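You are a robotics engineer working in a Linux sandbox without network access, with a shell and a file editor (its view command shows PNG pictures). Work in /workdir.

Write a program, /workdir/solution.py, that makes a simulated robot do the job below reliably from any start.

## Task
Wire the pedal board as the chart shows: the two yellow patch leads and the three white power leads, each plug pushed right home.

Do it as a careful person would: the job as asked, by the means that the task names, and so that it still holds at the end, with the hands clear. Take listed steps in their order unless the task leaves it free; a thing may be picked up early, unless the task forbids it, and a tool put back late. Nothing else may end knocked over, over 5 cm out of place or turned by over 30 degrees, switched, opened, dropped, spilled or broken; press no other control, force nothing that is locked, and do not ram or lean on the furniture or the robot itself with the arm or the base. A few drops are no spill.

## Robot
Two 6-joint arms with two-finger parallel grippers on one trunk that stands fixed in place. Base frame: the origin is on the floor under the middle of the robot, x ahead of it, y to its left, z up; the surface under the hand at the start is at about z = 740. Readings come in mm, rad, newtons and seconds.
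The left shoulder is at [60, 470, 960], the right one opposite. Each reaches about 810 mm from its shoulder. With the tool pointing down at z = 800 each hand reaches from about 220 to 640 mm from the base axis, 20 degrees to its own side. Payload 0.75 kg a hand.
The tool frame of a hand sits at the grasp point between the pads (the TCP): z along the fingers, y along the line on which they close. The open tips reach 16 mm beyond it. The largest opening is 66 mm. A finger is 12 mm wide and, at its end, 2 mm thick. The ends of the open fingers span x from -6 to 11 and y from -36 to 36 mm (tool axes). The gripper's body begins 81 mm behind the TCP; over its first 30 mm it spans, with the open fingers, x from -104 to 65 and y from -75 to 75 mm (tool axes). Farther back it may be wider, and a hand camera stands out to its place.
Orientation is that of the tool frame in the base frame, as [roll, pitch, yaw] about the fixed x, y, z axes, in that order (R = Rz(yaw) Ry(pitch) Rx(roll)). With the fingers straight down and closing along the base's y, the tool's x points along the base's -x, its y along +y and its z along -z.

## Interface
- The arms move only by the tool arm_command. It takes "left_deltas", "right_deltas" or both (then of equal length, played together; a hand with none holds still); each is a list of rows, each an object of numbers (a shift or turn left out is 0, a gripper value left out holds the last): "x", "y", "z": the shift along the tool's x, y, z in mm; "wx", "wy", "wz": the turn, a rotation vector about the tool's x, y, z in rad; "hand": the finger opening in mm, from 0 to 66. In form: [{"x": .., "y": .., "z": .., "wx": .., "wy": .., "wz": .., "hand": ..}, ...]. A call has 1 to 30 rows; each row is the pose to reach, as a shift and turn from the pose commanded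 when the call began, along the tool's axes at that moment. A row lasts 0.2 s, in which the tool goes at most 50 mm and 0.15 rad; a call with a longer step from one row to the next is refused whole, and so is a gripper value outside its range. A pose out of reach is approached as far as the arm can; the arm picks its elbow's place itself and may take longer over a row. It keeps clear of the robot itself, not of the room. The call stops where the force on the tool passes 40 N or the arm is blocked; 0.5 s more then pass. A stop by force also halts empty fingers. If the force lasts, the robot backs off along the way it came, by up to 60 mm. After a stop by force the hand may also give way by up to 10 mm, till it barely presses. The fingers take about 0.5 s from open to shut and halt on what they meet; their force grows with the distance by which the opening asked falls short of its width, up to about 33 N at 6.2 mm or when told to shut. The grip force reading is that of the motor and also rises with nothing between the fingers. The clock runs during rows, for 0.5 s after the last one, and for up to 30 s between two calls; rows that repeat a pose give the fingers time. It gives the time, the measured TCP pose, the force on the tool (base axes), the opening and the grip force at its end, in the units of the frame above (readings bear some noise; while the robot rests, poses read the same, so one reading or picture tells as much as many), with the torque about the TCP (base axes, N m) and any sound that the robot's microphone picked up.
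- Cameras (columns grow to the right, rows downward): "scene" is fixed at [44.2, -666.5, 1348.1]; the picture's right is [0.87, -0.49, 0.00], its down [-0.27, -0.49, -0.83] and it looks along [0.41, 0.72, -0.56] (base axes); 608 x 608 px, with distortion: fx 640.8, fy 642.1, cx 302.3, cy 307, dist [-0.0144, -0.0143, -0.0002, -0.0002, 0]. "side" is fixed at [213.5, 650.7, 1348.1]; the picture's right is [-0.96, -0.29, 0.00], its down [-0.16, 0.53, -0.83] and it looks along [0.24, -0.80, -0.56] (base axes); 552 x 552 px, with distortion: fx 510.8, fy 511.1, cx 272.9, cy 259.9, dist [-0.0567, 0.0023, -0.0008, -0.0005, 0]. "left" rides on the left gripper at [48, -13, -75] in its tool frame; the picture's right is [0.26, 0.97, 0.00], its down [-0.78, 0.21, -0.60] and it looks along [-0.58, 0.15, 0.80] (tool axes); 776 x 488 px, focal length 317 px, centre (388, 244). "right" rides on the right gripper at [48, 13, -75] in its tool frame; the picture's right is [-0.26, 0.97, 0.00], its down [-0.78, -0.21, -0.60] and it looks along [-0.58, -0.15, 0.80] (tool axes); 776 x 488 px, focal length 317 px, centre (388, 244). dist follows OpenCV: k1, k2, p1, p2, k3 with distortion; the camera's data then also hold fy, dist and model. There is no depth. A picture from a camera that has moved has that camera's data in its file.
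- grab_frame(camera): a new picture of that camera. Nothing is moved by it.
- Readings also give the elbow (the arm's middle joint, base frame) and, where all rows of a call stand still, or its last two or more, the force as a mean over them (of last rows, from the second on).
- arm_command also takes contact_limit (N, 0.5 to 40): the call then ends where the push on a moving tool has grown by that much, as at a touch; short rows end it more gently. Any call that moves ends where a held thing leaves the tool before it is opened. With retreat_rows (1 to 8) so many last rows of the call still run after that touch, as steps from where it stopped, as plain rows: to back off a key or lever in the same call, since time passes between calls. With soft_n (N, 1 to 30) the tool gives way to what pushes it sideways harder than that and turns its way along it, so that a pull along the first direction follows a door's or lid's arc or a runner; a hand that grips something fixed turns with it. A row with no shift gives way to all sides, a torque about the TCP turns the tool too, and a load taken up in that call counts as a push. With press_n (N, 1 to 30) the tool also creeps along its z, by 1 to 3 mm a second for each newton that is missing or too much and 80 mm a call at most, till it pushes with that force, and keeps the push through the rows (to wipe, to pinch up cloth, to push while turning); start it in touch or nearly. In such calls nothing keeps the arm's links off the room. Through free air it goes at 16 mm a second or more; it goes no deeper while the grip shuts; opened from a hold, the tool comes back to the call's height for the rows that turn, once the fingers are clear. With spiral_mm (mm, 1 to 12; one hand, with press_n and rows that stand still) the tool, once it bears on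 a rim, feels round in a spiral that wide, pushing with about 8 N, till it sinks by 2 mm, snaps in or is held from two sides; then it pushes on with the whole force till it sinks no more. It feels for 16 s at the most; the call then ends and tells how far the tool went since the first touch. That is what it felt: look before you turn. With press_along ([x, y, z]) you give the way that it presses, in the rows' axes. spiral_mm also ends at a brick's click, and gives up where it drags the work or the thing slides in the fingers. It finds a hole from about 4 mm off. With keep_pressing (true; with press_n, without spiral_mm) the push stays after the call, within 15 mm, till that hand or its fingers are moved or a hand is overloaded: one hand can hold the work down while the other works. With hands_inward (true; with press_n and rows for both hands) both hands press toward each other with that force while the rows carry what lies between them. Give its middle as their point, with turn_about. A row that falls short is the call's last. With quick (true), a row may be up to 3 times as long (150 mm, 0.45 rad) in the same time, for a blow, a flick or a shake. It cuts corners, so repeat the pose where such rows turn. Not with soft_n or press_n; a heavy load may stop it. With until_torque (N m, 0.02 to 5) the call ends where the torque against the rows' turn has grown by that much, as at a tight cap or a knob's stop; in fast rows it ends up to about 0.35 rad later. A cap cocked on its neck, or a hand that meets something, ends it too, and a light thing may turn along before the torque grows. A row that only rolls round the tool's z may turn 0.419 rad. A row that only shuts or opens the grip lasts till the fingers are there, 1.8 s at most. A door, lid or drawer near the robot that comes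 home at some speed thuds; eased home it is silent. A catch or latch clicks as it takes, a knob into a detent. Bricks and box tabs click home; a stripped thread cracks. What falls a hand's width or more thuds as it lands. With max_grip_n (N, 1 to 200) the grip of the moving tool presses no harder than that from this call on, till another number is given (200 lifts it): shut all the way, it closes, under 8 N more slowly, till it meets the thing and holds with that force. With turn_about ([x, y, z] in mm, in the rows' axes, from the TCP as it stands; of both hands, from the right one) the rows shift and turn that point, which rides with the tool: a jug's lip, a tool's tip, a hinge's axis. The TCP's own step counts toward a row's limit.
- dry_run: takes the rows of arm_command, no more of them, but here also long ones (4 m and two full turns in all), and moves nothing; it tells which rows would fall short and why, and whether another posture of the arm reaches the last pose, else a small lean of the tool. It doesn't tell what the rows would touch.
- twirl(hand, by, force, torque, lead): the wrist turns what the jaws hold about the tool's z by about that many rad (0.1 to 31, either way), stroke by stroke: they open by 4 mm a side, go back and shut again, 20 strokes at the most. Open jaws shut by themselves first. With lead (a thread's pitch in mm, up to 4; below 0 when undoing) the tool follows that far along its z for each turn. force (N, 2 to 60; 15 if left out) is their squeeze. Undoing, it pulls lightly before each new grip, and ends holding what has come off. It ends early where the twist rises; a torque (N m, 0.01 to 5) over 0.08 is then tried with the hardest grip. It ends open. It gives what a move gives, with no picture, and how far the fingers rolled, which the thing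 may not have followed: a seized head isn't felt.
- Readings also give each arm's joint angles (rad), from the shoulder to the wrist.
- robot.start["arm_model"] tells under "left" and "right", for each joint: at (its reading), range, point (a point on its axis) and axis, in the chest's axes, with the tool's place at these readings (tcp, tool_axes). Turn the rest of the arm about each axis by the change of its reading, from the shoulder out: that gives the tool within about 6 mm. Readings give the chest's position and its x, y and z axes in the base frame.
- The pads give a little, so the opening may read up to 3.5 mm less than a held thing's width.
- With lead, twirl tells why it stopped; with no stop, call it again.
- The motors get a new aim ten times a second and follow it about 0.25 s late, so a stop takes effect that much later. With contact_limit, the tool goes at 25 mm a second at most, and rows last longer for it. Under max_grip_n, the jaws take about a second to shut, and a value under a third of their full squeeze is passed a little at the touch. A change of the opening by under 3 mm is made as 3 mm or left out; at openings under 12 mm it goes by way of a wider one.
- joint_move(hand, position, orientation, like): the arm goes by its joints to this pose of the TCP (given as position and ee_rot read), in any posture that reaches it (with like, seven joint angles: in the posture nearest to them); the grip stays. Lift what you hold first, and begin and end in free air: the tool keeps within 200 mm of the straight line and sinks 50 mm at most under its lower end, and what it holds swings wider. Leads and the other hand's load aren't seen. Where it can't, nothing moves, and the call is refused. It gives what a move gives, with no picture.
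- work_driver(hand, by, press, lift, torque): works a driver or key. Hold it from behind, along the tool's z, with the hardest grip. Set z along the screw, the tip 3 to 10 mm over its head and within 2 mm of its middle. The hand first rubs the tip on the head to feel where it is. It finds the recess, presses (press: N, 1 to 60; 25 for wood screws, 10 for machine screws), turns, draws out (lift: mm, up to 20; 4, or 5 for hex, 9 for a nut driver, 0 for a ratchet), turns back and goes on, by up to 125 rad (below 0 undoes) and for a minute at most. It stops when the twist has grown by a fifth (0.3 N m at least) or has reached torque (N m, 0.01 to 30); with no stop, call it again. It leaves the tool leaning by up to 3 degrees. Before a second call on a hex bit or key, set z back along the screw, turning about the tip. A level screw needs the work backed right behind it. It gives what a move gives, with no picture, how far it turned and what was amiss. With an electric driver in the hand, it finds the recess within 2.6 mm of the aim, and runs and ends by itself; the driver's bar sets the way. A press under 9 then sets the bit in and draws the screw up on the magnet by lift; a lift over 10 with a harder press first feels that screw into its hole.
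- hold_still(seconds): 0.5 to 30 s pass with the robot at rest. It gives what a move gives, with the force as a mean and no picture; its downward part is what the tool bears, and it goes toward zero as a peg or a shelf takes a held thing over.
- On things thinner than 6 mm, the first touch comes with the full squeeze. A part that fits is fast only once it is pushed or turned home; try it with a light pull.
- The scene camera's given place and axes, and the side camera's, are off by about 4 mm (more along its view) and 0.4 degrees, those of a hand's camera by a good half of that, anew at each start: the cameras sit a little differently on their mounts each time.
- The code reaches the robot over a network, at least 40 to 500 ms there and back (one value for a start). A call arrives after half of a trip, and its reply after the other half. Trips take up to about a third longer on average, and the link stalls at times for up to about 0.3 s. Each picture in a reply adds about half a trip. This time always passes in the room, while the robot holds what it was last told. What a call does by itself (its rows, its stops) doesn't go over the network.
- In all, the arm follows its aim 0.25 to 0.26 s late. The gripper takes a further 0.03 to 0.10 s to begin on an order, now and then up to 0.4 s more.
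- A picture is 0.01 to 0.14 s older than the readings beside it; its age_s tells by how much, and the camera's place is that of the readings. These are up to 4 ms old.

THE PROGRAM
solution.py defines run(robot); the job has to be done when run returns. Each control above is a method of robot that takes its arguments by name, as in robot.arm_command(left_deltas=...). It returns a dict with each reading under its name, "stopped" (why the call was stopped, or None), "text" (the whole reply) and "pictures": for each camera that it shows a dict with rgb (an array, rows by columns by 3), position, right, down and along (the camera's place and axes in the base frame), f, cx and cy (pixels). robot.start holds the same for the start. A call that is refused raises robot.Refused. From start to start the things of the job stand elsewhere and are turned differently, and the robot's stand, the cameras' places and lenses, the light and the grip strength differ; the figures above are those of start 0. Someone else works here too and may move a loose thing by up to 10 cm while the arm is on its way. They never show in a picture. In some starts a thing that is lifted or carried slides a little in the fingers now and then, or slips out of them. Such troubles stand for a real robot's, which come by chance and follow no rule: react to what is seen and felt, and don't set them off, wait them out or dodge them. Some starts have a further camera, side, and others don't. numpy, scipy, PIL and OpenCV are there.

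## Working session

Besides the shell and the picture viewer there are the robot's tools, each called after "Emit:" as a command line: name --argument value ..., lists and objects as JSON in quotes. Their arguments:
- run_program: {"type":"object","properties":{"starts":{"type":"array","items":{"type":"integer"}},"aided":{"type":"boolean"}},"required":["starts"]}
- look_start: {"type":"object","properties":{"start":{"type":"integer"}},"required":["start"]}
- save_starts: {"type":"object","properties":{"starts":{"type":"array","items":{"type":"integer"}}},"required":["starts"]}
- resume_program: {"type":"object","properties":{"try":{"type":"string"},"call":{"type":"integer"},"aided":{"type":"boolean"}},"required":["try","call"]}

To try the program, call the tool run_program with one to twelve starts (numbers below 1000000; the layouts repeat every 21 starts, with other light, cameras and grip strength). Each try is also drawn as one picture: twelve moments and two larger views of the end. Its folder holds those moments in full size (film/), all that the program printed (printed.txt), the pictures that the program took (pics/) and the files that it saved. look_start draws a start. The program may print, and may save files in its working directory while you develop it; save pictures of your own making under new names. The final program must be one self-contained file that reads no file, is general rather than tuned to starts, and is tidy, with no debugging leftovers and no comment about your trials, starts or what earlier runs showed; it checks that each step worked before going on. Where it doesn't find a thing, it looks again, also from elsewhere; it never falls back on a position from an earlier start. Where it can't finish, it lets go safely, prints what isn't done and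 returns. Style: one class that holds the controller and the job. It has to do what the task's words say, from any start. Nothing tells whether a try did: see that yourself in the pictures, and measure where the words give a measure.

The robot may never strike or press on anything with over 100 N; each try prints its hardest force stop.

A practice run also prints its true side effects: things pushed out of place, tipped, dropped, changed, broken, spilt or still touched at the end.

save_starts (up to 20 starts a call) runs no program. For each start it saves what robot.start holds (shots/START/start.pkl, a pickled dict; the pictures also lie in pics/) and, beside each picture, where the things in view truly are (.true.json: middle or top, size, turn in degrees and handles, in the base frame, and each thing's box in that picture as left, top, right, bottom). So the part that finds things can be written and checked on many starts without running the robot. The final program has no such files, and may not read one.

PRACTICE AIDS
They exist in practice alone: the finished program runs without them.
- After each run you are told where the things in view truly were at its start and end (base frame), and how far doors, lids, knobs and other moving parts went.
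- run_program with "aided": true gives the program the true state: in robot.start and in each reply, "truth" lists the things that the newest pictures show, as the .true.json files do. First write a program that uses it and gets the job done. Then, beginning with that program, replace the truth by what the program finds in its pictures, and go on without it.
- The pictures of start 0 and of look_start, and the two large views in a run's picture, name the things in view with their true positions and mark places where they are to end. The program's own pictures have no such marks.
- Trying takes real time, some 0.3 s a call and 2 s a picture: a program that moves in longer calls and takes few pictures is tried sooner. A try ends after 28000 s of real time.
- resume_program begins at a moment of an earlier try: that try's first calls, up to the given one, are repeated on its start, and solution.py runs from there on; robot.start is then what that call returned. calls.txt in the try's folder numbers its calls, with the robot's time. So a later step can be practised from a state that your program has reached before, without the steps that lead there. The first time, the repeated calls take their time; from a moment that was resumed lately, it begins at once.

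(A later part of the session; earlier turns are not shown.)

Emit:
run_program --starts '[1,3,4,5,6,9,10,14,16,17,18,19]' --aided true

```text
start 1: the program ran to its end; ended at 431 s after 302 calls; force stops 0; side effects: none; picture: runs/021_start1/film.png
truly, at the start (base frame, mm): yellow patch lead middle [315.0, 103.0, 743.0]; yellow patch plug middle [426.0, 83.0, 747.0], turned 68.0 degrees; yellow patch plug middle [408.0, 39.0, 747.0], turned 68.0 degrees; yellow patch lead middle [301.0, -115.0, 743.0]; yellow patch plug middle [412.0, -98.0, 747.0], turned 87.0 degrees; yellow patch plug middle [410.0, -146.0, 747.0], turned 87.0 degrees; white power lead middle [271.0, 186.0, 742.0]; white power plug middle [384.0, 185.0, 745.0], turned 77.0 degrees; white power plug middle [373.0, 138.0, 745.0], turned 77.0 degrees; white power lead middle [315.0, -39.0, 742.0]; white power plug middle [425.0, -11.0, 745.0], turned 92.0 degrees; white power plug middle [426.0, -59.0, 745.0], turned 92.0 degrees; white power lead middle [313.0, -239.0, 742.0]; white power plug middle [426.0, -237.0, 745.0], turned 79.0 degrees; white power plug middle [416.0, -284.0, 745.0], turned 79.0 degrees; pedal board middle [559.0, -19.0, 782.0], turned -85.0 degrees
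truly, at the end (base frame, mm): yellow patch lead middle [396.0, 29.0, 766.0]; yellow patch plug middle [487.0, 130.0, 786.0], turned 95.0 degrees; yellow patch plug middle [502.0, -49.0, 786.0], turned 94.0 degrees; yellow patch lead middle [404.0, -163.0, 765.0]; yellow patch plug middle [509.0, -129.0, 786.0], turned 95.0 degrees; yellow patch plug middle [513.0, -179.0, 786.0], turned 95.0 degrees; white power lead middle [371.0, 112.0, 764.0]; white power plug middle [473.0, 169.0, 786.0], turned 95.0 degrees; white power plug middle [481.0, 79.0, 786.0], turned 95.0 degrees; white power lead middle [385.0, -57.0, 763.0]; white power plug middle [488.0, 0.0, 786.0], turned 95.0 degrees; white power plug middle [496.0, -90.0, 786.0], turned 95.0 degrees; white power lead middle [408.0, -97.0, 773.0]; white power plug middle [484.0, 39.0, 786.0], turned 95.0 degrees; white power plug middle [507.0, -219.0, 786.0], turned 95.0 degrees; blue-tipped pole piece middle [330.0, 415.0, 754.0], turned -90.0 degrees
truly, parts that move: brown flat box left front ear turns from 90 (shut) to 0 (open) degrees: -0 at the start, -0 to -0 on the way, -0 at the end

start 3: the program ran to its end; ended at 493 s after 306 calls; force stops 0; side effects: none; picture: runs/021_start3/film.png
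truly, at the start (base frame, mm): yellow patch lead middle [317.0, 66.0, 743.0]; yellow patch plug middle [413.0, 125.0, 747.0], turned 109.0 degrees; yellow patch plug middle [429.0, 80.0, 747.0], turned 109.0 degrees; yellow patch lead middle [273.0, -86.0, 745.0]; yellow patch plug middle [382.0, -118.0, 747.0], turned 64.0 degrees; yellow patch plug middle [359.0, -159.0, 747.0], turned 60.0 degrees; white power lead middle [322.0, 153.0, 742.0]; white power plug middle [414.0, 219.0, 745.0], turned 113.0 degrees; white power plug middle [433.0, 175.0, 745.0], turned 113.0 degrees; white power lead middle [270.0, -37.0, 742.0]; white power plug middle [380.0, -11.0, 745.0], turned 91.0 degrees; white power plug middle [381.0, -59.0, 745.0], turned 91.0 degrees; white power lead middle [263.0, -279.0, 742.0]; white power plug middle [360.0, -221.0, 745.0], turned 108.0 degrees; white power plug middle [376.0, -267.0, 745.0], turned 108.0 degrees; pedal board middle [555.0, -31.0, 782.0], turned -91.0 degrees
truly, at the end (base frame, mm): yellow patch lead middle [398.0, 35.0, 768.0]; yellow patch plug middle [500.0, 124.0, 786.0], turned 89.0 degrees; yellow patch plug middle [497.0, -55.0, 786.0], turned 89.0 degrees; yellow patch lead middle [387.0, -159.0, 767.0]; yellow patch plug middle [496.0, -135.0, 786.0], turned 89.0 degrees; yellow patch plug middle [495.0, -185.0, 786.0], turned 89.0 degrees; white power lead middle [382.0, 117.0, 764.0]; white power plug middle [490.0, 165.0, 786.0], turned 89.0 degrees; white power plug middle [489.0, 75.0, 786.0], turned 89.0 degrees; white power lead middle [380.0, -52.0, 762.0]; white power plug middle [487.0, -5.0, 786.0], turned 89.0 degrees; white power plug middle [486.0, -95.0, 786.0], turned 89.0 degrees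; white power lead middle [399.0, -93.0, 771.0]; white power plug middle [488.0, 35.0, 786.0], turned 89.0 degrees; white power plug middle [484.0, -225.0, 786.0], turned 89.0 degrees; blue-tipped pole piece middle [330.0, 415.0, 754.0], turned -90.0 degrees
truly, parts that move: brown flat box left front ear turns from 90 (shut) to 0 (open) degrees: -0 at the start, -0 to -0 on the way, -0 at the end

start 4: the program ran to its end; ended at 517 s after 344 calls; force stops 0; side effects: none; picture: runs/021_start4/film.png
truly, at the start (base frame, mm): yellow patch lead middle [260.0, 246.0, 743.0]; yellow patch plug middle [371.0, 269.0, 747.0], turned 89.0 degrees; yellow patch plug middle [371.0, 221.0, 747.0], turned 89.0 degrees; yellow patch lead middle [266.0, -27.0, 743.0]; yellow patch plug middle [349.0, 50.0, 747.0], turned 121.0 degrees; yellow patch plug middle [373.0, 9.0, 747.0], turned 121.0 degrees; white power lead middle [287.0, 416.0, 742.0]; white power plug middle [393.0, 376.0, 745.0], turned 57.0 degrees; white power plug middle [366.0, 336.0, 745.0], turned 57.0 degrees; white power lead middle [285.0, 169.0, 742.0]; white power plug middle [398.0, 182.0, 745.0], turned 84.0 degrees; white power plug middle [393.0, 134.0, 745.0], turned 84.0 degrees; white power lead middle [325.0, -109.0, 742.0]; white power plug middle [425.0, -55.0, 745.0], turned 106.0 degrees; white power plug middle [438.0, -101.0, 745.0], turned 106.0 degrees; pedal board middle [561.0, 140.0, 782.0], turned -96.0 degrees
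truly, at the end (base frame, mm): yellow patch lead middle [410.0, 223.0, 767.0]; yellow patch plug middle [518.0, 300.0, 786.0], turned 85.0 degrees; yellow patch plug middle [500.0, 122.0, 786.0], turned 84.0 degrees; yellow patch lead middle [381.0, 28.0, 768.0]; yellow patch plug middle [492.0, 42.0, 786.0], turned 84.0 degrees; yellow patch plug middle [486.0, -8.0, 786.0], turned 84.0 degrees; white power lead middle [400.0, 305.0, 765.0]; white power plug middle [512.0, 341.0, 786.0], turned 84.0 degrees; white power plug middle [503.0, 252.0, 786.0], turned 84.0 degrees; white power lead middle [384.0, 135.0, 761.0]; white power plug middle [495.0, 172.0, 786.0], turned 84.0 degrees; white power plug middle [485.0, 83.0, 786.0], turned 84.0 degrees; white power lead middle [399.0, 92.0, 770.0]; white power plug middle [499.0, 212.0, 786.0], turned 85.0 degrees; white power plug middle [472.0, -46.0, 786.0], turned 84.0 degrees; brown flat box left front ear middle [360.0, -362.0, 741.0], turned to -0.0 degrees (shut 90.0, open 0.0)
truly, parts that move: brown flat box left front ear turns from 90 (shut) to 0 (open) degrees: -0 at the start, -0 to -0 on the way, -0 at the end

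start 5: the program ran to its end; ended at 579 s after 326 calls; force stops 0; side effects: none; picture: runs/021_start5/film.png
truly, at the start (base frame, mm): yellow patch lead middle [301.0, 197.0, 743.0]; yellow patch plug middle [414.0, 191.0, 747.0], turned 75.0 degrees; yellow patch plug middle [402.0, 145.0, 747.0], turned 75.0 degrees; yellow patch lead middle [308.0, -9.0, 744.0]; yellow patch plug middle [421.0, -5.0, 747.0], turned 82.0 degrees; yellow patch plug middle [412.0, -52.0, 747.0], turned 79.0 degrees; white power lead middle [307.0, 331.0, 742.0]; white power plug middle [418.0, 308.0, 745.0], turned 66.0 degrees; white power plug middle [398.0, 264.0, 745.0], turned 66.0 degrees; white power lead middle [332.0, 56.0, 742.0]; white power plug middle [441.0, 86.0, 745.0], turned 93.0 degrees; white power plug middle [444.0, 38.0, 745.0], turned 93.0 degrees; white power lead middle [284.0, -168.0, 742.0]; white power plug middle [385.0, -119.0, 745.0], turned 104.0 degrees; white power plug middle [397.0, -165.0, 745.0], turned 104.0 degrees; pedal board middle [579.0, 95.0, 782.0], turned -86.0 degrees
truly, at the end (base frame, mm): yellow patch lead middle [417.0, 150.0, 768.0]; yellow patch plug middle [512.0, 247.0, 786.0], turned 94.0 degrees; yellow patch plug middle [523.0, 67.0, 786.0], turned 93.0 degrees; yellow patch lead middle [421.0, -44.0, 765.0]; yellow patch plug middle [528.0, -13.0, 786.0], turned 93.0 degrees; yellow patch plug middle [531.0, -63.0, 786.0], turned 93.0 degrees; white power lead middle [395.0, 232.0, 765.0]; white power plug middle [499.0, 286.0, 786.0], turned 94.0 degrees; white power plug middle [505.0, 196.0, 786.0], turned 94.0 degrees; white power lead middle [406.0, 61.0, 763.0]; white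 power plug middle [509.0, 116.0, 786.0], turned 94.0 degrees; white power plug middle [515.0, 27.0, 786.0], turned 93.0 degrees; white power lead middle [428.0, 22.0, 773.0]; white power plug middle [507.0, 156.0, 786.0], turned 94.0 degrees; white power plug middle [523.0, -103.0, 786.0], turned 93.0 degrees; red-tipped pole piece middle [330.0, 455.0, 754.0], turned -90.0 degrees
truly, parts that move: brown flat box left front ear turns from 90 (shut) to 0 (open) degrees: -0 at the start, -0 to -0 on the way, -0 at the end

start 6: the program ran to its end; ended at 611 s after 401 calls; force stops 1, the hardest at 48 N; side effects: none; picture: runs/021_start6/film.png
truly, at the start (base frame, mm): yellow patch lead middle [268.0, 53.0, 743.0]; yellow patch plug middle [379.0, 73.0, 747.0], turned 88.0 degrees; yellow patch plug middle [378.0, 25.0, 747.0], turned 88.0 degrees; yellow patch lead middle [320.0, -217.0, 744.0]; yellow patch plug middle [400.0, -137.0, 747.0], turned 123.0 degrees; yellow patch plug middle [424.0, -176.0, 747.0], turned 124.0 degrees; white power lead middle [380.0, 122.0, 742.0]; white power plug middle [481.0, 85.0, 745.0], turned 68.0 degrees; white power plug middle [463.0, 41.0, 745.0], turned 68.0 degrees; white power lead middle [338.0, -24.0, 742.0]; white power plug middle [451.0, -36.0, 745.0], turned 72.0 degrees; white power plug middle [436.0, -82.0, 745.0], turned 72.0 degrees; white power lead middle [302.0, -252.0, 743.0]; white power plug middle [413.0, -242.0, 746.0], turned 84.0 degrees; white power plug middle [411.0, -279.0, 745.0], turned 87.0 degrees; red-tipped pole piece middle [330.0, 355.0, 754.0], turned -90.0 degrees
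truly, at the end (base frame, mm): yellow patch lead middle [443.0, 38.0, 774.0]; yellow patch plug middle [527.0, 101.0, 786.0], turned 89.0 degrees; yellow patch plug middle [524.0, -79.0, 786.0], turned 88.0 degrees; yellow patch lead middle [414.0, -181.0, 765.0]; yellow patch plug middle [522.0, -159.0, 786.0], turned 89.0 degrees; yellow patch plug middle [521.0, -209.0, 786.0], turned 89.0 degrees; white power lead middle [420.0, 94.0, 766.0]; white power plug middle [518.0, 141.0, 786.0], turned 88.0 degrees; white power plug middle [516.0, 51.0, 786.0], turned 89.0 degrees; white power lead middle [407.0, -75.0, 763.0]; white power plug middle [515.0, -29.0, 786.0], turned 89.0 degrees; white power plug middle [513.0, -119.0, 786.0], turned 89.0 degrees; white power lead middle [426.0, -119.0, 773.0]; white power plug middle [515.0, 10.0, 786.0], turned 90.0 degrees; white power plug middle [510.0, -249.0, 786.0], turned 88.0 degrees; blue-tipped pole piece middle [366.0, 355.0, 754.0], turned -90.0 degrees
truly, parts that move: brown flat box left front ear turns from 90 (shut) to 0 (open) degrees: -0 at the start, -0 to -0 on the way, -0 at the end

start 9: the program ran to its end; ended at 561 s after 322 calls; force stops 0; side effects: none; picture: runs/021_start9/film.png
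truly, at the start (base frame, mm): yellow patch lead middle [305.0, 224.0, 743.0]; yellow patch plug middle [418.0, 236.0, 747.0], turned 84.0 degrees; yellow patch plug middle [413.0, 188.0, 747.0], turned 84.0 degrees; yellow patch lead middle [273.0, -50.0, 744.0]; yellow patch plug middle [370.0, 9.0, 747.0], turned 112.0 degrees; yellow patch plug middle [385.0, -35.0, 747.0], turned 108.0 degrees; white power lead middle [331.0, 334.0, 742.0]; white power plug middle [435.0, 380.0, 745.0], turned 101.0 degrees; white power plug middle [444.0, 333.0, 745.0], turned 101.0 degrees; white power lead middle [328.0, 115.0, 742.0]; white power plug middle [440.0, 132.0, 745.0], turned 86.0 degrees; white power plug middle [436.0, 84.0, 745.0], turned 86.0 degrees; white power lead middle [285.0, -123.0, 742.0]; white power plug middle [394.0, -107.0, 745.0], turned 89.0 degrees; white power plug middle [396.0, -154.0, 745.0], turned 85.0 degrees; blue-tipped pole piece middle [366.0, 505.0, 754.0], turned -90.0 degrees
truly, at the end (base frame, mm): yellow patch lead middle [401.0, 235.0, 764.0]; yellow patch plug middle [503.0, 319.0, 786.0], turned 88.0 degrees; yellow patch plug middle [495.0, 139.0, 786.0], turned 87.0 degrees; yellow patch lead middle [383.0, 39.0, 766.0]; yellow patch plug middle [492.0, 59.0, 786.0], turned 88.0 degrees; yellow patch plug middle [490.0, 9.0, 786.0], turned 88.0 degrees; white power lead middle [385.0, 321.0, 763.0]; white power plug middle [494.0, 360.0, 786.0], turned 88.0 degrees; white power plug middle [490.0, 270.0, 786.0], turned 88.0 degrees; white power lead middle [379.0, 150.0, 764.0]; white power plug middle [487.0, 190.0, 786.0], turned 88.0 degrees; white power plug middle [484.0, 100.0, 786.0], turned 88.0 degrees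; white power lead middle [400.0, 103.0, 763.0]; white power plug middle [489.0, 229.0, 786.0], turned 89.0 degrees; white power plug middle [479.0, -30.0, 786.0], turned 88.0 degrees; brown flat box left front ear middle [360.0, -362.0, 741.0], turned to -0.0 degrees (shut 90.0, open 0.0)
truly, parts that move: brown flat box left front ear turns from 90 (shut) to 0 (open) degrees: -0 at the start, -0 to -0 on the way, -0 at the end

start 10: the program ran to its end; ended at 575 s after 322 calls; force stops 0; side effects: none; picture: runs/021_start10/film.png
truly, at the start (base frame, mm): yellow patch lead middle [267.0, 162.0, 743.0]; yellow patch plug middle [351.0, 239.0, 747.0], turned 120.0 degrees; yellow patch plug middle [375.0, 198.0, 747.0], turned 120.0 degrees; yellow patch lead middle [305.0, -41.0, 743.0]; yellow patch plug middle [407.0, 7.0, 747.0], turned 105.0 degrees; yellow patch plug middle [419.0, -39.0, 747.0], turned 101.0 degrees; white power lead middle [320.0, 294.0, 742.0]; white power plug middle [428.0, 329.0, 745.0], turned 96.0 degrees; white power plug middle [432.0, 281.0, 745.0], turned 96.0 degrees; white power lead middle [283.0, 44.0, 742.0]; white power plug middle [367.0, 120.0, 745.0], turned 120.0 degrees; white power plug middle [391.0, 78.0, 745.0], turned 120.0 degrees; white power lead middle [307.0, -113.0, 742.0]; white power plug middle [416.0, -88.0, 745.0], turned 96.0 degrees; white power plug middle [419.0, -136.0, 745.0], turned 89.0 degrees; pedal board middle [560.0, 115.0, 782.0], turned -92.0 degrees
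truly, at the end (base frame, mm): yellow patch lead middle [404.0, 186.0, 768.0]; yellow patch plug middle [508.0, 273.0, 786.0], turned 88.0 degrees; yellow patch plug middle [500.0, 93.0, 786.0], turned 87.0 degrees; yellow patch lead middle [388.0, -6.0, 765.0]; yellow patch plug middle [497.0, 13.0, 786.0], turned 88.0 degrees; yellow patch plug middle [495.0, -37.0, 786.0], turned 88.0 degrees; white power lead middle [391.0, 270.0, 764.0]; white power plug middle [500.0, 313.0, 786.0], turned 88.0 degrees; white power plug middle [496.0, 223.0, 786.0], turned 88.0 degrees; white power lead middle [383.0, 98.0, 763.0]; white power plug middle [492.0, 143.0, 786.0], turned 88.0 degrees; white power plug middle [488.0, 53.0, 786.0], turned 87.0 degrees; white power lead middle [401.0, 58.0, 774.0]; white power plug middle [494.0, 183.0, 786.0], turned 88.0 degrees; white power plug middle [483.0, -76.0, 786.0], turned 87.0 degrees; brown flat box left front ear middle [360.0, -362.0, 741.0], turned to -0.0 degrees (shut 90.0, open 0.0)
truly, parts that move: brown flat box left front ear turns from 90 (shut) to 0 (open) degrees: -0 at the start, -0 to -0 on the way, -0 at the end

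start 14: the program ran to its end; ended at 625 s after 343 calls; force stops 0; side effects: none; picture: runs/021_start14/film.png
truly, at the start (base frame, mm): yellow patch lead middle [315.0, 273.0, 743.0]; yellow patch plug middle [421.0, 234.0, 747.0], turned 57.0 degrees; yellow patch plug middle [395.0, 193.0, 747.0], turned 57.0 degrees; yellow patch lead middle [332.0, 37.0, 743.0]; yellow patch plug middle [445.0, 34.0, 747.0], turned 76.0 degrees; yellow patch plug middle [434.0, -13.0, 747.0], turned 76.0 degrees; white power lead middle [304.0, 360.0, 742.0]; white power plug middle [417.0, 353.0, 745.0], turned 74.0 degrees; white power plug middle [404.0, 307.0, 745.0], turned 74.0 degrees; white power lead middle [368.0, 127.0, 742.0]; white power plug middle [480.0, 146.0, 745.0], turned 87.0 degrees; white power plug middle [477.0, 98.0, 745.0], turned 87.0 degrees; white power lead middle [368.0, -173.0, 742.0]; white power plug middle [457.0, -103.0, 745.0], turned 116.0 degrees; white power plug middle [478.0, -146.0, 745.0], turned 116.0 degrees; pedal board middle [613.0, 143.0, 782.0], turned -91.0 degrees
truly, at the end (base frame, mm): yellow patch lead middle [456.0, 211.0, 768.0]; yellow patch plug middle [558.0, 299.0, 786.0], turned 89.0 degrees; yellow patch plug middle [554.0, 120.0, 786.0], turned 88.0 degrees; yellow patch lead middle [443.0, 16.0, 765.0]; yellow patch plug middle [551.0, 40.0, 786.0], turned 89.0 degrees; yellow patch plug middle [550.0, -10.0, 786.0], turned 89.0 degrees; white power lead middle [440.0, 295.0, 765.0]; white power plug middle [549.0, 340.0, 786.0], turned 89.0 degrees; white power plug middle [546.0, 250.0, 786.0], turned 89.0 degrees; white power lead middle [437.0, 123.0, 762.0]; white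 power plug middle [544.0, 170.0, 786.0], turned 89.0 degrees; white power plug middle [542.0, 80.0, 786.0], turned 89.0 degrees; white power lead middle [432.0, 105.0, 758.0]; white power plug middle [545.0, 210.0, 786.0], turned 89.0 degrees; white power plug middle [463.0, -65.0, 746.0], turned 18.0 degrees; brown flat box inner wall middle [363.0, -480.0, 741.0], turned to -0.0 degrees (shut 90.0, open 0.0)
truly, parts that move: brown flat box inner wall turns from 90 (shut) to 0 (open) degrees: -0 at the start, -0 to -0 on the way, -0 at the end

start 16: the program ran to its end; ended at 552 s after 363 calls; force stops 0; side effects: none; picture: runs/021_start16/film.png
truly, at the start (base frame, mm): yellow patch lead middle [310.0, 237.0, 743.0]; yellow patch plug middle [423.0, 244.0, 747.0], turned 82.0 degrees; yellow patch plug middle [416.0, 197.0, 747.0], turned 82.0 degrees; yellow patch lead middle [326.0, 61.0, 743.0]; yellow patch plug middle [438.0, 62.0, 747.0], turned 80.0 degrees; yellow patch plug middle [430.0, 15.0, 747.0], turned 76.0 degrees; white power lead middle [365.0, 414.0, 742.0]; white power plug middle [478.0, 414.0, 745.0], turned 78.0 degrees; white power plug middle [468.0, 367.0, 745.0], turned 78.0 degrees; white power lead middle [367.0, 126.0, 742.0]; white power plug middle [478.0, 146.0, 745.0], turned 88.0 degrees; white power plug middle [476.0, 98.0, 745.0], turned 88.0 degrees; white power lead middle [308.0, -14.0, 742.0]; white power plug middle [418.0, -41.0, 745.0], turned 65.0 degrees; white power plug middle [397.0, -84.0, 745.0], turned 62.0 degrees; blue-tipped pole piece middle [416.0, 505.0, 754.0], turned -90.0 degrees
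truly, at the end (base frame, mm): yellow patch lead middle [435.0, 234.0, 765.0]; yellow patch plug middle [539.0, 318.0, 786.0], turned 87.0 degrees; yellow patch plug middle [529.0, 138.0, 786.0], turned 87.0 degrees; yellow patch lead middle [415.0, 39.0, 764.0]; yellow patch plug middle [524.0, 58.0, 786.0], turned 87.0 degrees; yellow patch plug middle [522.0, 8.0, 786.0], turned 87.0 degrees; white power lead middle [421.0, 317.0, 765.0]; white power plug middle [531.0, 358.0, 786.0], turned 87.0 degrees; white power plug middle [526.0, 268.0, 786.0], turned 87.0 degrees; white power lead middle [423.0, 144.0, 785.0]; white power plug middle [521.0, 188.0, 786.0], turned 87.0 degrees; white power plug middle [516.0, 99.0, 786.0], turned 87.0 degrees; white power lead middle [430.0, 104.0, 770.0]; white power plug middle [524.0, 228.0, 786.0], turned 87.0 degrees; white power plug middle [509.0, -31.0, 786.0], turned 86.0 degrees; brown flat box inner wall middle [363.0, -480.0, 741.0], turned to -0.0 degrees (shut 90.0, open 0.0)
truly, parts that move: brown flat box left front ear turns from 90 (shut) to 0 (open) degrees: -0 at the start, -0 to -0 on the way, -0 at the end; brown flat box inner wall turns from 90 (shut) to 0 (open) degrees: -0 at the start, -0 to -0 on the way, -0 at the end

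start 17: the program ran to its end; ended at 1299 s after 695 calls; force stops 0; side effects: none; picture: runs/021_start17/film.png
truly, at the start (base frame, mm): yellow patch lead middle [286.0, 134.0, 743.0]; yellow patch plug middle [398.0, 121.0, 747.0], turned 71.0 degrees; yellow patch plug middle [383.0, 76.0, 747.0], turned 71.0 degrees; yellow patch lead middle [283.0, -79.0, 746.0]; yellow patch plug middle [392.0, -124.0, 747.0], turned 57.0 degrees; yellow patch plug middle [354.0, -162.0, 747.0], turned 57.0 degrees; white power lead middle [338.0, 262.0, 742.0]; white power plug middle [451.0, 266.0, 745.0], turned 80.0 degrees; white power plug middle [442.0, 219.0, 745.0], turned 80.0 degrees; white power lead middle [352.0, -83.0, 743.0]; white power plug middle [454.0, -46.0, 745.0], turned 92.0 degrees; white power plug middle [469.0, -94.0, 745.0], turned 96.0 degrees; white power lead middle [365.0, -150.0, 743.0]; white power plug middle [476.0, -171.0, 745.0], turned 67.0 degrees; white power plug middle [457.0, -215.0, 745.0], turned 67.0 degrees; red-tipped pole piece middle [330.0, 355.0, 754.0], turned -90.0 degrees
truly, at the end (base frame, mm): yellow patch lead middle [456.0, 16.0, 769.0]; yellow patch plug middle [532.0, 144.0, 786.0], turned 88.0 degrees; yellow patch plug middle [523.0, -36.0, 786.0], turned 87.0 degrees; yellow patch lead middle [396.0, -136.0, 772.0]; yellow patch plug middle [431.0, -78.0, 781.0], turned -125.0 degrees; yellow patch plug middle [517.0, -166.0, 786.0], turned 87.0 degrees; white power lead middle [415.0, 140.0, 765.0]; white power plug middle [524.0, 184.0, 786.0], turned 87.0 degrees; white power plug middle [519.0, 95.0, 786.0], turned 87.0 degrees; white power lead middle [426.0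, -58.0, 757.0]; white power plug middle [515.0, 15.0, 785.0], turned 88.0 degrees; white power plug middle [511.0, -75.0, 786.0], turned 87.0 degrees; white power lead middle [437.0, -79.0, 770.0]; white power plug middle [516.0, 54.0, 786.0], turned 89.0 degrees; white power plug middle [504.0, -205.0, 786.0], turned 86.0 degrees; red-tipped pole piece middle [366.0, 385.0, 754.0], turned -90.0 degrees

start 18: the program ran to its end; ended at 600 s after 323 calls; force stops 0; side effects: none; picture: runs/021_start18/film.png
truly, at the start (base frame, mm): yellow patch lead middle [345.0, 250.0, 743.0]; yellow patch plug middle [461.0, 251.0, 747.0], turned 66.0 degrees; yellow patch plug middle [442.0, 208.0, 747.0], turned 66.0 degrees; yellow patch lead middle [282.0, 87.0, 744.0]; yellow patch plug middle [392.0, 113.0, 747.0], turned 91.0 degrees; yellow patch plug middle [393.0, 65.0, 747.0], turned 91.0 degrees; white power lead middle [270.0, 289.0, 742.0]; white power plug middle [383.0, 281.0, 745.0], turned 74.0 degrees; white power plug middle [369.0, 235.0, 745.0], turned 74.0 degrees; white power lead middle [354.0, 112.0, 742.0]; white power plug middle [465.0, 134.0, 745.0], turned 89.0 degrees; white power plug middle [465.0, 86.0, 745.0], turned 89.0 degrees; white power lead middle [366.0, -19.0, 742.0]; white power plug middle [478.0, -36.0, 745.0], turned 69.0 degrees; white power plug middle [460.0, -81.0, 745.0], turned 69.0 degrees; blue-tipped pole piece middle [416.0, 505.0, 754.0], turned -90.0 degrees
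truly, at the end (base frame, mm): yellow patch lead middle [446.0, 186.0, 767.0]; yellow patch plug middle [529.0, 298.0, 786.0], turned 98.0 degrees; yellow patch plug middle [554.0, 120.0, 786.0], turned 98.0 degrees; yellow patch lead middle [461.0, 2.0, 769.0]; yellow patch plug middle [565.0, 40.0, 786.0], turned 98.0 degrees; yellow patch plug middle [572.0, -9.0, 786.0], turned 98.0 degrees; white power lead middle [415.0, 272.0, 764.0]; white power plug middle [514.0, 336.0, 786.0], turned 98.0 degrees; white power plug middle [526.0, 247.0, 786.0], turned 99.0 degrees; white power lead middle [438.0, 108.0, 762.0]; white power plug middle [537.0, 168.0, 786.0], turned 98.0 degrees; white power plug middle [549.0, 79.0, 786.0], turned 98.0 degrees; white power lead middle [463.0, 69.0, 770.0]; white power plug middle [532.0, 207.0, 786.0], turned 98.0 degrees; white power plug middle [567.0, -49.0, 786.0], turned 94.0 degrees; brown flat box inner wall middle [363.0, -480.0, 741.0], turned to -0.0 degrees (shut 90.0, open 0.0)
truly, parts that move: brown flat box inner wall turns from 90 (shut) to 0 (open) degrees: -0 at the start, -0 to -0 on the way, -0 at the end

start 19: the program ran to its end; ended at 499 s after 324 calls; force stops 0; side effects: none; picture: runs/021_start19/film.png
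truly, at the start (base frame, mm): yellow patch lead middle [309.0, 155.0, 743.0]; yellow patch plug middle [422.0, 146.0, 747.0], turned 73.0 degrees; yellow patch plug middle [408.0, 100.0, 747.0], turned 73.0 degrees; yellow patch lead middle [353.0, -100.0, 743.0]; yellow patch plug middle [455.0, -50.0, 747.0], turned 104.0 degrees; yellow patch plug middle [466.0, -96.0, 747.0], turned 104.0 degrees; white power lead middle [323.0, 251.0, 742.0]; white power plug middle [435.0, 270.0, 745.0], turned 87.0 degrees; white power plug middle [432.0, 222.0, 745.0], turned 87.0 degrees; white power lead middle [371.0, 50.0, 742.0]; white power plug middle [483.0, 62.0, 745.0], turned 84.0 degrees; white power plug middle [478.0, 14.0, 745.0], turned 84.0 degrees; white power lead middle [330.0, -188.0, 742.0]; white power plug middle [436.0, -147.0, 745.0], turned 99.0 degrees; white power plug middle [443.0, -195.0, 745.0], turned 99.0 degrees; white rewound pickup middle [540.0, -363.0, 749.0], turned -6.0 degrees
truly, at the end (base frame, mm): yellow patch lead middle [424.0, 126.0, 768.0]; yellow patch plug middle [524.0, 218.0, 786.0], turned 90.0 degrees; yellow patch plug middle [524.0, 38.0, 786.0], turned 90.0 degrees; yellow patch lead middle [417.0, -66.0, 765.0]; yellow patch plug middle [524.0, -42.0, 786.0], turned 90.0 degrees; yellow patch plug middle [525.0, -92.0, 786.0], turned 90.0 degrees; white power lead middle [407.0, 212.0, 763.0]; white power plug middle [513.0, 258.0, 786.0], turned 90.0 degrees; white power plug middle [514.0, 168.0, 786.0], turned 90.0 degrees; white power lead middle [407.0, 41.0, 763.0]; white power plug middle [514.0, 88.0, 786.0], turned 90.0 degrees; white power plug middle [514.0, -2.0, 786.0], turned 90.0 degrees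; white power lead middle [426.0, -2.0, 773.0]; white power plug middle [514.0, 127.0, 786.0], turned 91.0 degrees; white power plug middle [514.0, -132.0, 786.0], turned 90.0 degrees; red-tipped pole piece middle [380.0, 405.0, 754.0], turned -90.0 degrees
truly, parts that move: brown flat box left front ear turns from 90 (shut) to 0 (open) degrees: -0 at the start, -0 to -0 on the way, -0 at the end
```

```bash
cd /workdir && cat > ov.sh <<'EOF'
#!/bin/bash
# ov.sh run
for d in $(ls -d runs/$1_start* | sort -t t -k3 -n); do echo "== $d $(grep -c '^WIRE' $d/log.txt) wires, $(grep -c 'PUSH False' $d/log.txt) misses, $(grep -c ' LAY' $d/log.txt) lays; $(grep END $d/log.txt)"; grep -E '^! |^Setback|^Not done|RESEAT|FAST|Traceback|Error' $d/log.txt | cut -c1-170 | head -${2:-8}; grep INSPECT $d/log.txt | tail -1; done
EOF
chmod +x ov.sh; ./ov.sh 021
```

```text
== runs/021_start1 10 wires, 0 misses, 0 lays; END real 1574 calls 302
INSPECT 301 y-105:-0.4 y-155:-0.1 y155:0.0 y-25:0.2 w195:0.3 w105:0.1 w25:0.4 w-65:0.5 w65:0.3 w-195:0.2
== runs/021_start3 10 wires, 0 misses, 0 lays; END real 1575 calls 306
INSPECT 305 y155:-0.0 y-25:-0.2 y-105:-0.3 y-155:0.0 w195:0.3 w105:0.2 w25:0.3 w-65:0.5 w65:0.2 w-195:0.1
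== runs/021_start4 12 wires, 0 misses, 2 lays; END real 1707 calls 344
! SETBACK 142 ['advance', 'wire', 'wire', 'see_hold']
Setback: the plug sits badly in the fingers
INSPECT 343 y-105:-0.1 y-155:-0.1 y155:0.0 y-25:-0.4 w65:0.2 w-195:0.2 w25:0.2 w-65:0.2 w195:0.1 w105:0.0
== runs/021_start5 11 wires, 0 misses, 1 lays; END real 1735 calls 326
INSPECT 325 y-105:-0.4 y-155:-0.0 y155:0.0 y-25:-0.3 w25:0.2 w-65:0.4 w195:0.3 w105:0.2 w65:0.1 w-195:-0.0
== runs/021_start6 14 wires, 1 misses, 2 lays; END real 2098 calls 401
! SETBACK 208 ['wire', 'wire', 'pick', 'pick', 'check_grip']
Setback: the fingers do not hold the plug alone
! STOP 217 stopped in row 4 (left hand): the force on the tool passed its limit at 48 N (the readings are from after the stop); the commanded pose is now the measured one
! TEXT 217 stopped in row 4 (left hand): the force on the tool passed its limit at 48 N (the readings are from after the stop); the commanded pose is now the measured one
! SETBACK 217 ['wire', 'pick', 'pick', 'go', 'go']
Setback: stopped in row 4 (left hand): the force on the tool passed its limit at 48 N (the readings are from after the stop); the commanded pose is now the measured one
! SETBACK 250 ['wire', 'insert', 'make_fast', 'make_fast', 'see_hold']
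Setback: the plug sits badly in the fingers
INSPECT 400 y-105:-0.3 y-155:0.0 y155:0.4 y-25:-0.5 w25:0.4 w-65:0.3 w65:0.3 w-195:0.1 w195:0.4 w105:0.2
== runs/021_start9 11 wires, 0 misses, 1 lays; END real 1744 calls 322
INSPECT 321 y-105:-0.3 y-155:0.0 y155:0.1 y-25:-0.1 w195:0.4 w105:0.4 w25:0.3 w-65:0.4 w65:0.3 w-195:0.2
== runs/021_start10 11 wires, 0 misses, 1 lays; END real 1797 calls 322
INSPECT 321 y-105:-0.0 y-155:0.0 y155:-0.1 y-25:-0.2 w65:0.1 w-195:0.2 w195:0.1 w105:0.2 w25:0.4 w-65:0.3
== runs/021_start14 36 wires, 0 misses, 1 lays; END real 1895 calls 343
! SETBACK 254 ['advance', 'wire', 'wire', 'pick', 'pick']
Setback: the plug is not where it was
! SETBACK 260 ['advance', 'wire', 'wire', 'pick', 'pick']
Setback: the plug is not where it was
! SETBACK 266 ['advance', 'wire', 'wire', 'pick', 'pick']
Setback: the plug is not where it was
! SETBACK 304 ['advance', 'wire', 'wire', 'pick', 'pick']
Setback: the plug is not where it was
== runs/021_start16 11 wires, 0 misses, 0 lays; END real 1902 calls 363
! SETBACK 114 ['advance', 'wire', 'wire', 'pick', 'pick']
Setback: the plug is not where it was
RESEAT 319 POWER 18 V 2.113523302432597
 FAST 338 False
! TEXT 339 heard: pop
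INSPECT 362 y-105:-0.1 y-155:-0.0 y155:0.1 y-25:0.1 w25:0.4 w-65:0.3 w65:0.4 w-195:0.5 w195:0.3 w105:0.2
== runs/021_start17 35 wires, 1 misses, 1 lays; END real 2892 calls 695
! SETBACK 246 ['advance', 'wire', 'wire', 'pick', 'pick']
Setback: the plug is not where it was
! SETBACK 299 ['advance', 'wire', 'wire', 'see_hold']
Setback: the plug sits badly in the fingers
! TEXT 303 right hand out of reach, approached as far as the arm can: row 1 (row 1: the arm can't take that pose from this posture; short by 0.0 mm and 0.07 rad)
! SETBACK 304 ['lay', 'lay', 'release', 'go', 'go']
Setback: the arm did not get there
! SETBACK 323 ['advance', 'wire', 'wire']
== runs/021_start18 11 wires, 0 misses, 0 lays; END real 1907 calls 323
! SETBACK 204 ['advance', 'wire', 'wire', 'pick', 'pick']
Setback: the plug is not where it was
INSPECT 322 y155:-0.0 y-25:-0.2 y-105:-0.0 y-155:0.2 w65:0.1 w-195:0.6 w25:0.2 w-65:0.6 w195:0.4 w105:0.6
== runs/021_start19 11 wires, 0 misses, 1 lays; END real 1802 calls 324
INSPECT 323 y155:0.0 y-25:-0.4 y-105:-0.2 y-155:-0.1 w195:0.4 w105:0.5 w25:0.2 w-65:0.5 w65:0.1 w-195:0.2
```

```bash
cd /workdir && awk '/^WIRE 2[0-9][0-9] POWER 12/{p=1} p' runs/021_start14/log.txt | cut -c1-200 | grep -v '^      F' | head -110
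```

```text
WIRE 236 POWER 12 V 65.0 real 1273
 PICK 236 right tilt 20 at [-82 -244 27]
    look 238 right m=7 tcp [-93.3 -250.2 27.0] corr [0.6 -0.1 -0.7] [-2 -1 -1] board [25.1 109.2 2.1] -21.0
     fit white [-82.1 -243.5 -40.2] [27.6 -0.4] 0.95
    look 240 right m=4 tcp [-95.4 -250.0 -7.6] corr [0.1 0.1 0.6] [1 0 -0] board [24.9 108.9 2.1] -21.7
     fit white [-82.4 -243.6 -40.1] [27.7 -0.2] 0.95
   picked -0.1 243 [-94.7 -248.9 -28.2]  F [-0.8 -1.3 1.5] w 9.6 33.0
 LAY 244 [-160.0 -80.0 -40.5 1.0 0.0]
    look 252 left m=23 tcp [-208.5 -90.7 137.7] corr [-0.6 -0.5 -1.3] [1 3 3] board [25.0 108.8 2.0] -21.9
     seen w[-160 -78 58]0.98/157 w[-22 46 12]0.82/68 w[-27 163 55]0.68/77 | gaps y-105:-0.5 y-155:-0.3 y155:-0.2 y-25:-0.2 w25:-0.2 w-65:-0.0
  loose w[-160 -78 58]>65 w[-22 46 12]>-195
WIRE 252 DELAY 12 V -195.0 real 1371
 PICK 252 left tilt 40 at [-22 46 12]
    look 254 left m=3 tcp [-39.0 43.9 25.5] corr [0.2 -0.0 0.7] [1 -1 -1] board [25.1 108.8 1.9] -22.0
     fit white [-22.3 45.7 -40.6] [12.3 -0.1] 0.0
   picked 54.0 254 [-39.0 43.9 25.5]  F [0.7 0.0 2.6] w 18.8 0.1
! SETBACK 254 ['advance', 'wire', 'wire', 'pick', 'pick']
Setback: the plug is not where it was
    look 258 left m=23 tcp [-206.3 -89.0 139.2] corr [-0.2 -0.3 -0.4] [-0 1 1] board [25.1 108.8 1.8] -22.2
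     seen w[-160 -78 58]0.98/150 w[-15 46 11]0.84/77 w[-23 45 186]0.84/62 | gaps y-105:-0.1 y-155:-0.3 y155:-0.2 y-25:-0.5 w25:-0.1 w-65:0.3
  loose w[-160 -78 58]>65 w[-15 46 11]>-195
WIRE 258 DELAY 12 V -195.0 real 1397
 PICK 258 left tilt 40 at [-15 46 11]
    look 260 left m=3 tcp [-33.4 43.7 26.9] corr [0.0 0.1 0.6] [2 -1 -1] board [25.1 108.8 1.7] -22.4
     fit white [-15.5 46.3 -40.6] [11.1 -0.1] 0.0
   picked 55.3 260 [-33.4 43.7 26.9]  F [-0.5 -0.9 1.6] w 19.3 0.0
! SETBACK 260 ['advance', 'wire', 'wire', 'pick', 'pick']
Setback: the plug is not where it was
    look 264 left m=23 tcp [-207.4 -88.7 138.5] corr [0.0 -0.1 -0.6] [-0 1 1] board [25.2 108.8 1.7] -22.5
     seen w[-160 -78 58]0.95/154 w[-20 46 12]0.86/66 w[-26 45 184]0.84/60 | gaps y-105:0.5 y-155:0.0 y155:-0.2 y-25:-0.8 w25:-0.1 w-65:-0.0
  loose w[-160 -78 58]>65 w[-20 46 12]>-195
WIRE 264 DELAY 12 V -195.0 real 1423
 PICK 264 left tilt 40 at [-20 46 12]
    look 266 left m=4 tcp [-37.9 42.7 27.3] corr [0.2 -0.4 0.7] [1 -2 -2] board [25.2 108.8 1.7] -22.6
     fit white [-20.2 45.8 -40.6] [12.0 -0.2] 0.0
   picked 55.7 266 [-37.9 42.7 27.3]  F [0.8 -0.7 1.7] w 19.1 0.1
! SETBACK 266 ['advance', 'wire', 'wire', 'pick', 'pick']
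Setback: the plug is not where it was
    look 270 left m=23 tcp [-206.0 -88.1 138.6] corr [0.1 0.1 -0.5] [0 1 2] board [25.2 108.8 1.7] -22.8
     seen w[-160 -78 58]0.98/151 | gaps y-105:-0.4 y-155:-0.0 y155:-0.2 y-25:-0.5 w25:-0.1 w-65:-0.0
    look 272 left m=9 tcp [-88.8 1.6 138.9] corr [0.0 -0.2 0.4] [-1 -1 -1] board [25.2 108.8 1.7] -22.8
     seen w[-15 446 96]0.64/72 | gaps y-105:-0.4 y-155:-0.0 y155:-0.2 y-25:-0.2 w25:0.2 w-65:-0.0
  loose w[-160 -78 58]>65 w[-15 446 96]>-195
WIRE 272 POWER 12 V 65.0 real 1456
 PICK 272 left tilt 30 at [-160 -78 58]
    look 274 left m=3 tcp [-169.2 -90.5 27.3] corr [-0.0 0.2 -0.0] [0 -0 2] board [25.2 108.8 1.7] -22.7
     fit white [-160.0 -79.5 -39.5] [58.3 -0.7] 0.98
    look 276 left m=3 tcp [-167.9 -92.8 -7.7] corr [-0.0 0.0 -0.2] [0 0 -0] board [25.3 108.8 1.7] -22.7
     fit white [-160.4 -79.4 -39.5] [58.4 -0.6] 0.98
   picked 0.7 279 [-167.8 -93.0 -27.3]  F [-0.9 0.4 5.1] w 9.4 33.1
    look 282 left m=6 tcp [-38.3 65.6 42.5] corr [0.4 -0.3 0.8] [0 -2 -2] board [25.4 108.6 1.7] -22.9
     fit white [15.2 -0.2 -12.7] [0.2 -0.6] 0.77
    look 284 left m=3 tcp [-33.8 64.7 13.6] corr [-0.0 0.0 0.3] [-1 -0 0] board [25.4 108.7 1.6] -22.7
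     fit white [15.1 -0.2 -12.5] [0.2 -0.6] 0.73
      at   287 [-1.0 -0.5 0.1] [-0.1 0.0] F [-6.1 3.3 3.3] w 9.4 33.1
 PUSH True snap True n 7 max 16 roll 0 q [0.57 0.64 1.63 -0.54 0.48 1.06] 294 [8.9 -0.5 0.4] [0.2 -0.1] F [-7.9 3.2 2.6] w 9.4 32.5
  find_board 298 left False [25.4 108.7 1.6] -22.7
    look 298 left m=0 tcp [-100.3 434.4 140.4] corr [0.0 0.0 0.0] [0 0 0] board [25.4 108.7 1.6] -22.7
     seen w[-52 355 276]0.64/114 | gaps y-105:-0.4 y-155:-0.0 y155:-0.2 y-25:-0.2 w25:0.2 w-65:-0.0
  find_board 300 left False [25.4 108.7 1.6] -22.7
    look 300 left m=4 tcp [-99.1 271.5 140.0] corr [0.0 0.0 0.0] [0 0 0] board [25.4 108.7 1.6] -22.7
     seen w[-22 453 6]0.64/153 | gaps y-105:-0.4 y-155:-0.0 y155:-0.2 y-25:-0.2 w25:0.2 w-65:-0.0
    look 302 left m=8 tcp [-144.2 200.4 142.9] corr [0.0 0.2 0.1] [0 -0 1] board [25.4 108.6 1.7] -22.8
     seen w[-57 456 95]0.61/112 | gaps y-105:-0.4 y-155:-0.0 y155:-0.1 y-25:-0.2 w25:0.2 w-65:-0.0 w195:0.2
  loose w[-22 453 6]>-195
WIRE 302 DELAY 12 V -195.0 real 1664
 PICK 302 left tilt 20 at [-22 453 6]
    look 304 left m=0 tcp [-35.8 454.9 28.1] corr [0.0 0.0 0.0] [0 0 0] board [25.4 108.6 1.7] -22.8
     fit white [-15.8 449.1 -38.6] [5.0 0.7] 0.48
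   picked 56.2 304 [-35.8 454.9 28.1]  F [0.6 0.8 1.7] w 18.6 0.0
! SETBACK 304 ['advance', 'wire', 'wire', 'pick', 'pick']
Setback: the plug is not where it was
  find_board 308 left False [25.4 108.6 1.7] -22.8
    look 308 left m=0 tcp [-100.0 451.9 141.1] corr [0.0 0.0 0.0] [0 0 0] board [25.4 108.6 1.7] -22.8
     seen | gaps y-105:-0.4 y-155:-0.0 y155:-0.1 y-25:-0.2 w25:0.2 w-65:-0.0 w195:0.2
  find_board 310 left False [25.4 108.6 1.7] -22.8
    look 310 left m=5 tcp [-100.0 269.3 141.0] corr [0.0 0.0 0.0] [0 0 0] board [25.4 108.6 1.7] -22.8
     seen w[-21 454 6]0.66/141 w[-63 450 186]0.61/120 | gaps y-105:-0.4 y-155:-0.0 y155:-0.1 y-25:-0.2 w25:0.2 w-65:-0.0 w195:0.2
    look 312 left m=8 tcp [-143.2 201.3 142.3] corr [-0.1 -0.1 0.2] [0 -0 -0] board [25.4 108.6 1.7] -22.9
     seen w[-56 455 95]0.61/117 | gaps y-105:-0.4 y-155:-0.0 y155:-0.1 y-25:-0.2 w25:0.2 w-65:-0.0 w195:0.1
  loose w[-21 454 6]>-195
WIRE 312 DELAY 12 V -195.0 real 1708
 PICK 312 left tilt 20 at [-21 454 6]
    look 314 left m=0 tcp [-35.1 454.1 26.4] corr [0.0 0.0 0.0] [0 0 0] board [25.4 108.6 1.7] -22.9
     fit white [-15.6 449.0 -38.7] [5.0 0.8] 0.48
   picked 54.5 314 [-35.1 454.1 26.4]  F [1.2 1.0 1.7] w 19.2 0.1
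! SETBACK 314 ['advance', 'wire', 'wire', 'pick', 'pick']
Setback: the plug is not where it was
  find_board 318 left False [25.4 108.6 1.7] -22.9
    look 318 left m=0 tcp [-99.1 452.2 140.3] corr [0.0 0.0 0.0] [0 0 0] board [25.4 108.6 1.7] -22.9
     seen w[-12 381 275]0.61/121 | gaps y-105:-0.4 y-155:-0.0 y155:-0.1 y-25:-0.2 w25:0.2 w-65:-0.0 w195:0.1
  find_board 320 left False [25.4 108.6 1.7] -22.9
    look 320 left m=5 tcp [-101.9 268.9 140.8] corr [0.0 0.0 0.0] [0 0 0] board [25.4 108.6 1.7] -22.9
     seen w[-23 454 6]0.66/138 | gaps y-105:-0.4 y-155:-0.0 y155:-0.1 y-25:-0.2 w25:0.2 w-65:-0.0 w195:0.1
    look 322 left m=8 tcp [-145.8 200.2 142.5] corr [-0.1 0.1 0.1] [-0 -0 1] board [25.4 108.6 1.7] -22.9
     seen | gaps y-105:-0.4 y-155:-0.0 y155:-0.0 y-25:-0.2 w25:0.2 w-65:-0.0 w195:0.1
  loose w[-23 454 6]>-195
WIRE 322 DELAY 12 V -195.0 real 1755
 PICK 322 left tilt 20 at [-23 454 6]
    look 324 left m=0 tcp [-37.1 451.6 26.7] corr [0.0 0.0 0.0] [0 0 0] board [25.4 108.6 1.7] -22.9
     fit white [-27.1 448.7 -40.7] [5.3 1.3] 0.34
   picked 54.8 324 [-37.1 451.6 26.7]  F [1.1 0.5 2.0] w 18.9 0.0
! SETBACK 324 ['advance', 'wire', 'wire', 'pick', 'pick']
Setback: the plug is not where it was
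  find_board 328 left False [25.4 108.6 1.7] -22.9
    look 328 left m=0 tcp [-98.8 451.9 141.0] corr [0.0 0.0 0.0] [0 0 0] board [25.4 108.6 1.7] -22.9
     seen w[-12 380 275]0.66/115 | gaps y-105:-0.4 y-155:-0.0 y155:-0.0 y-25:-0.2 w25:0.2 w-65:-0.0 w195:0.1
  find_board 330 left False [25.4 108.6 1.7] -22.9
    look 330 left m=5 tcp [-101.4 269.2 138.3] corr [0.0 0.0 0.0] [0 0 0] board [25.4 108.6 1.7] -22.9
     seen w[-24 453 5]0.68/133 w[-64 450 185]0.66/125 w[-60 454 96]0.61/85 | gaps y-105:-0.4 y-155:-0.0 y155:-0.0 y-25:-0.2 w25:0.2 w-65:-0.0 w195:0.1
```

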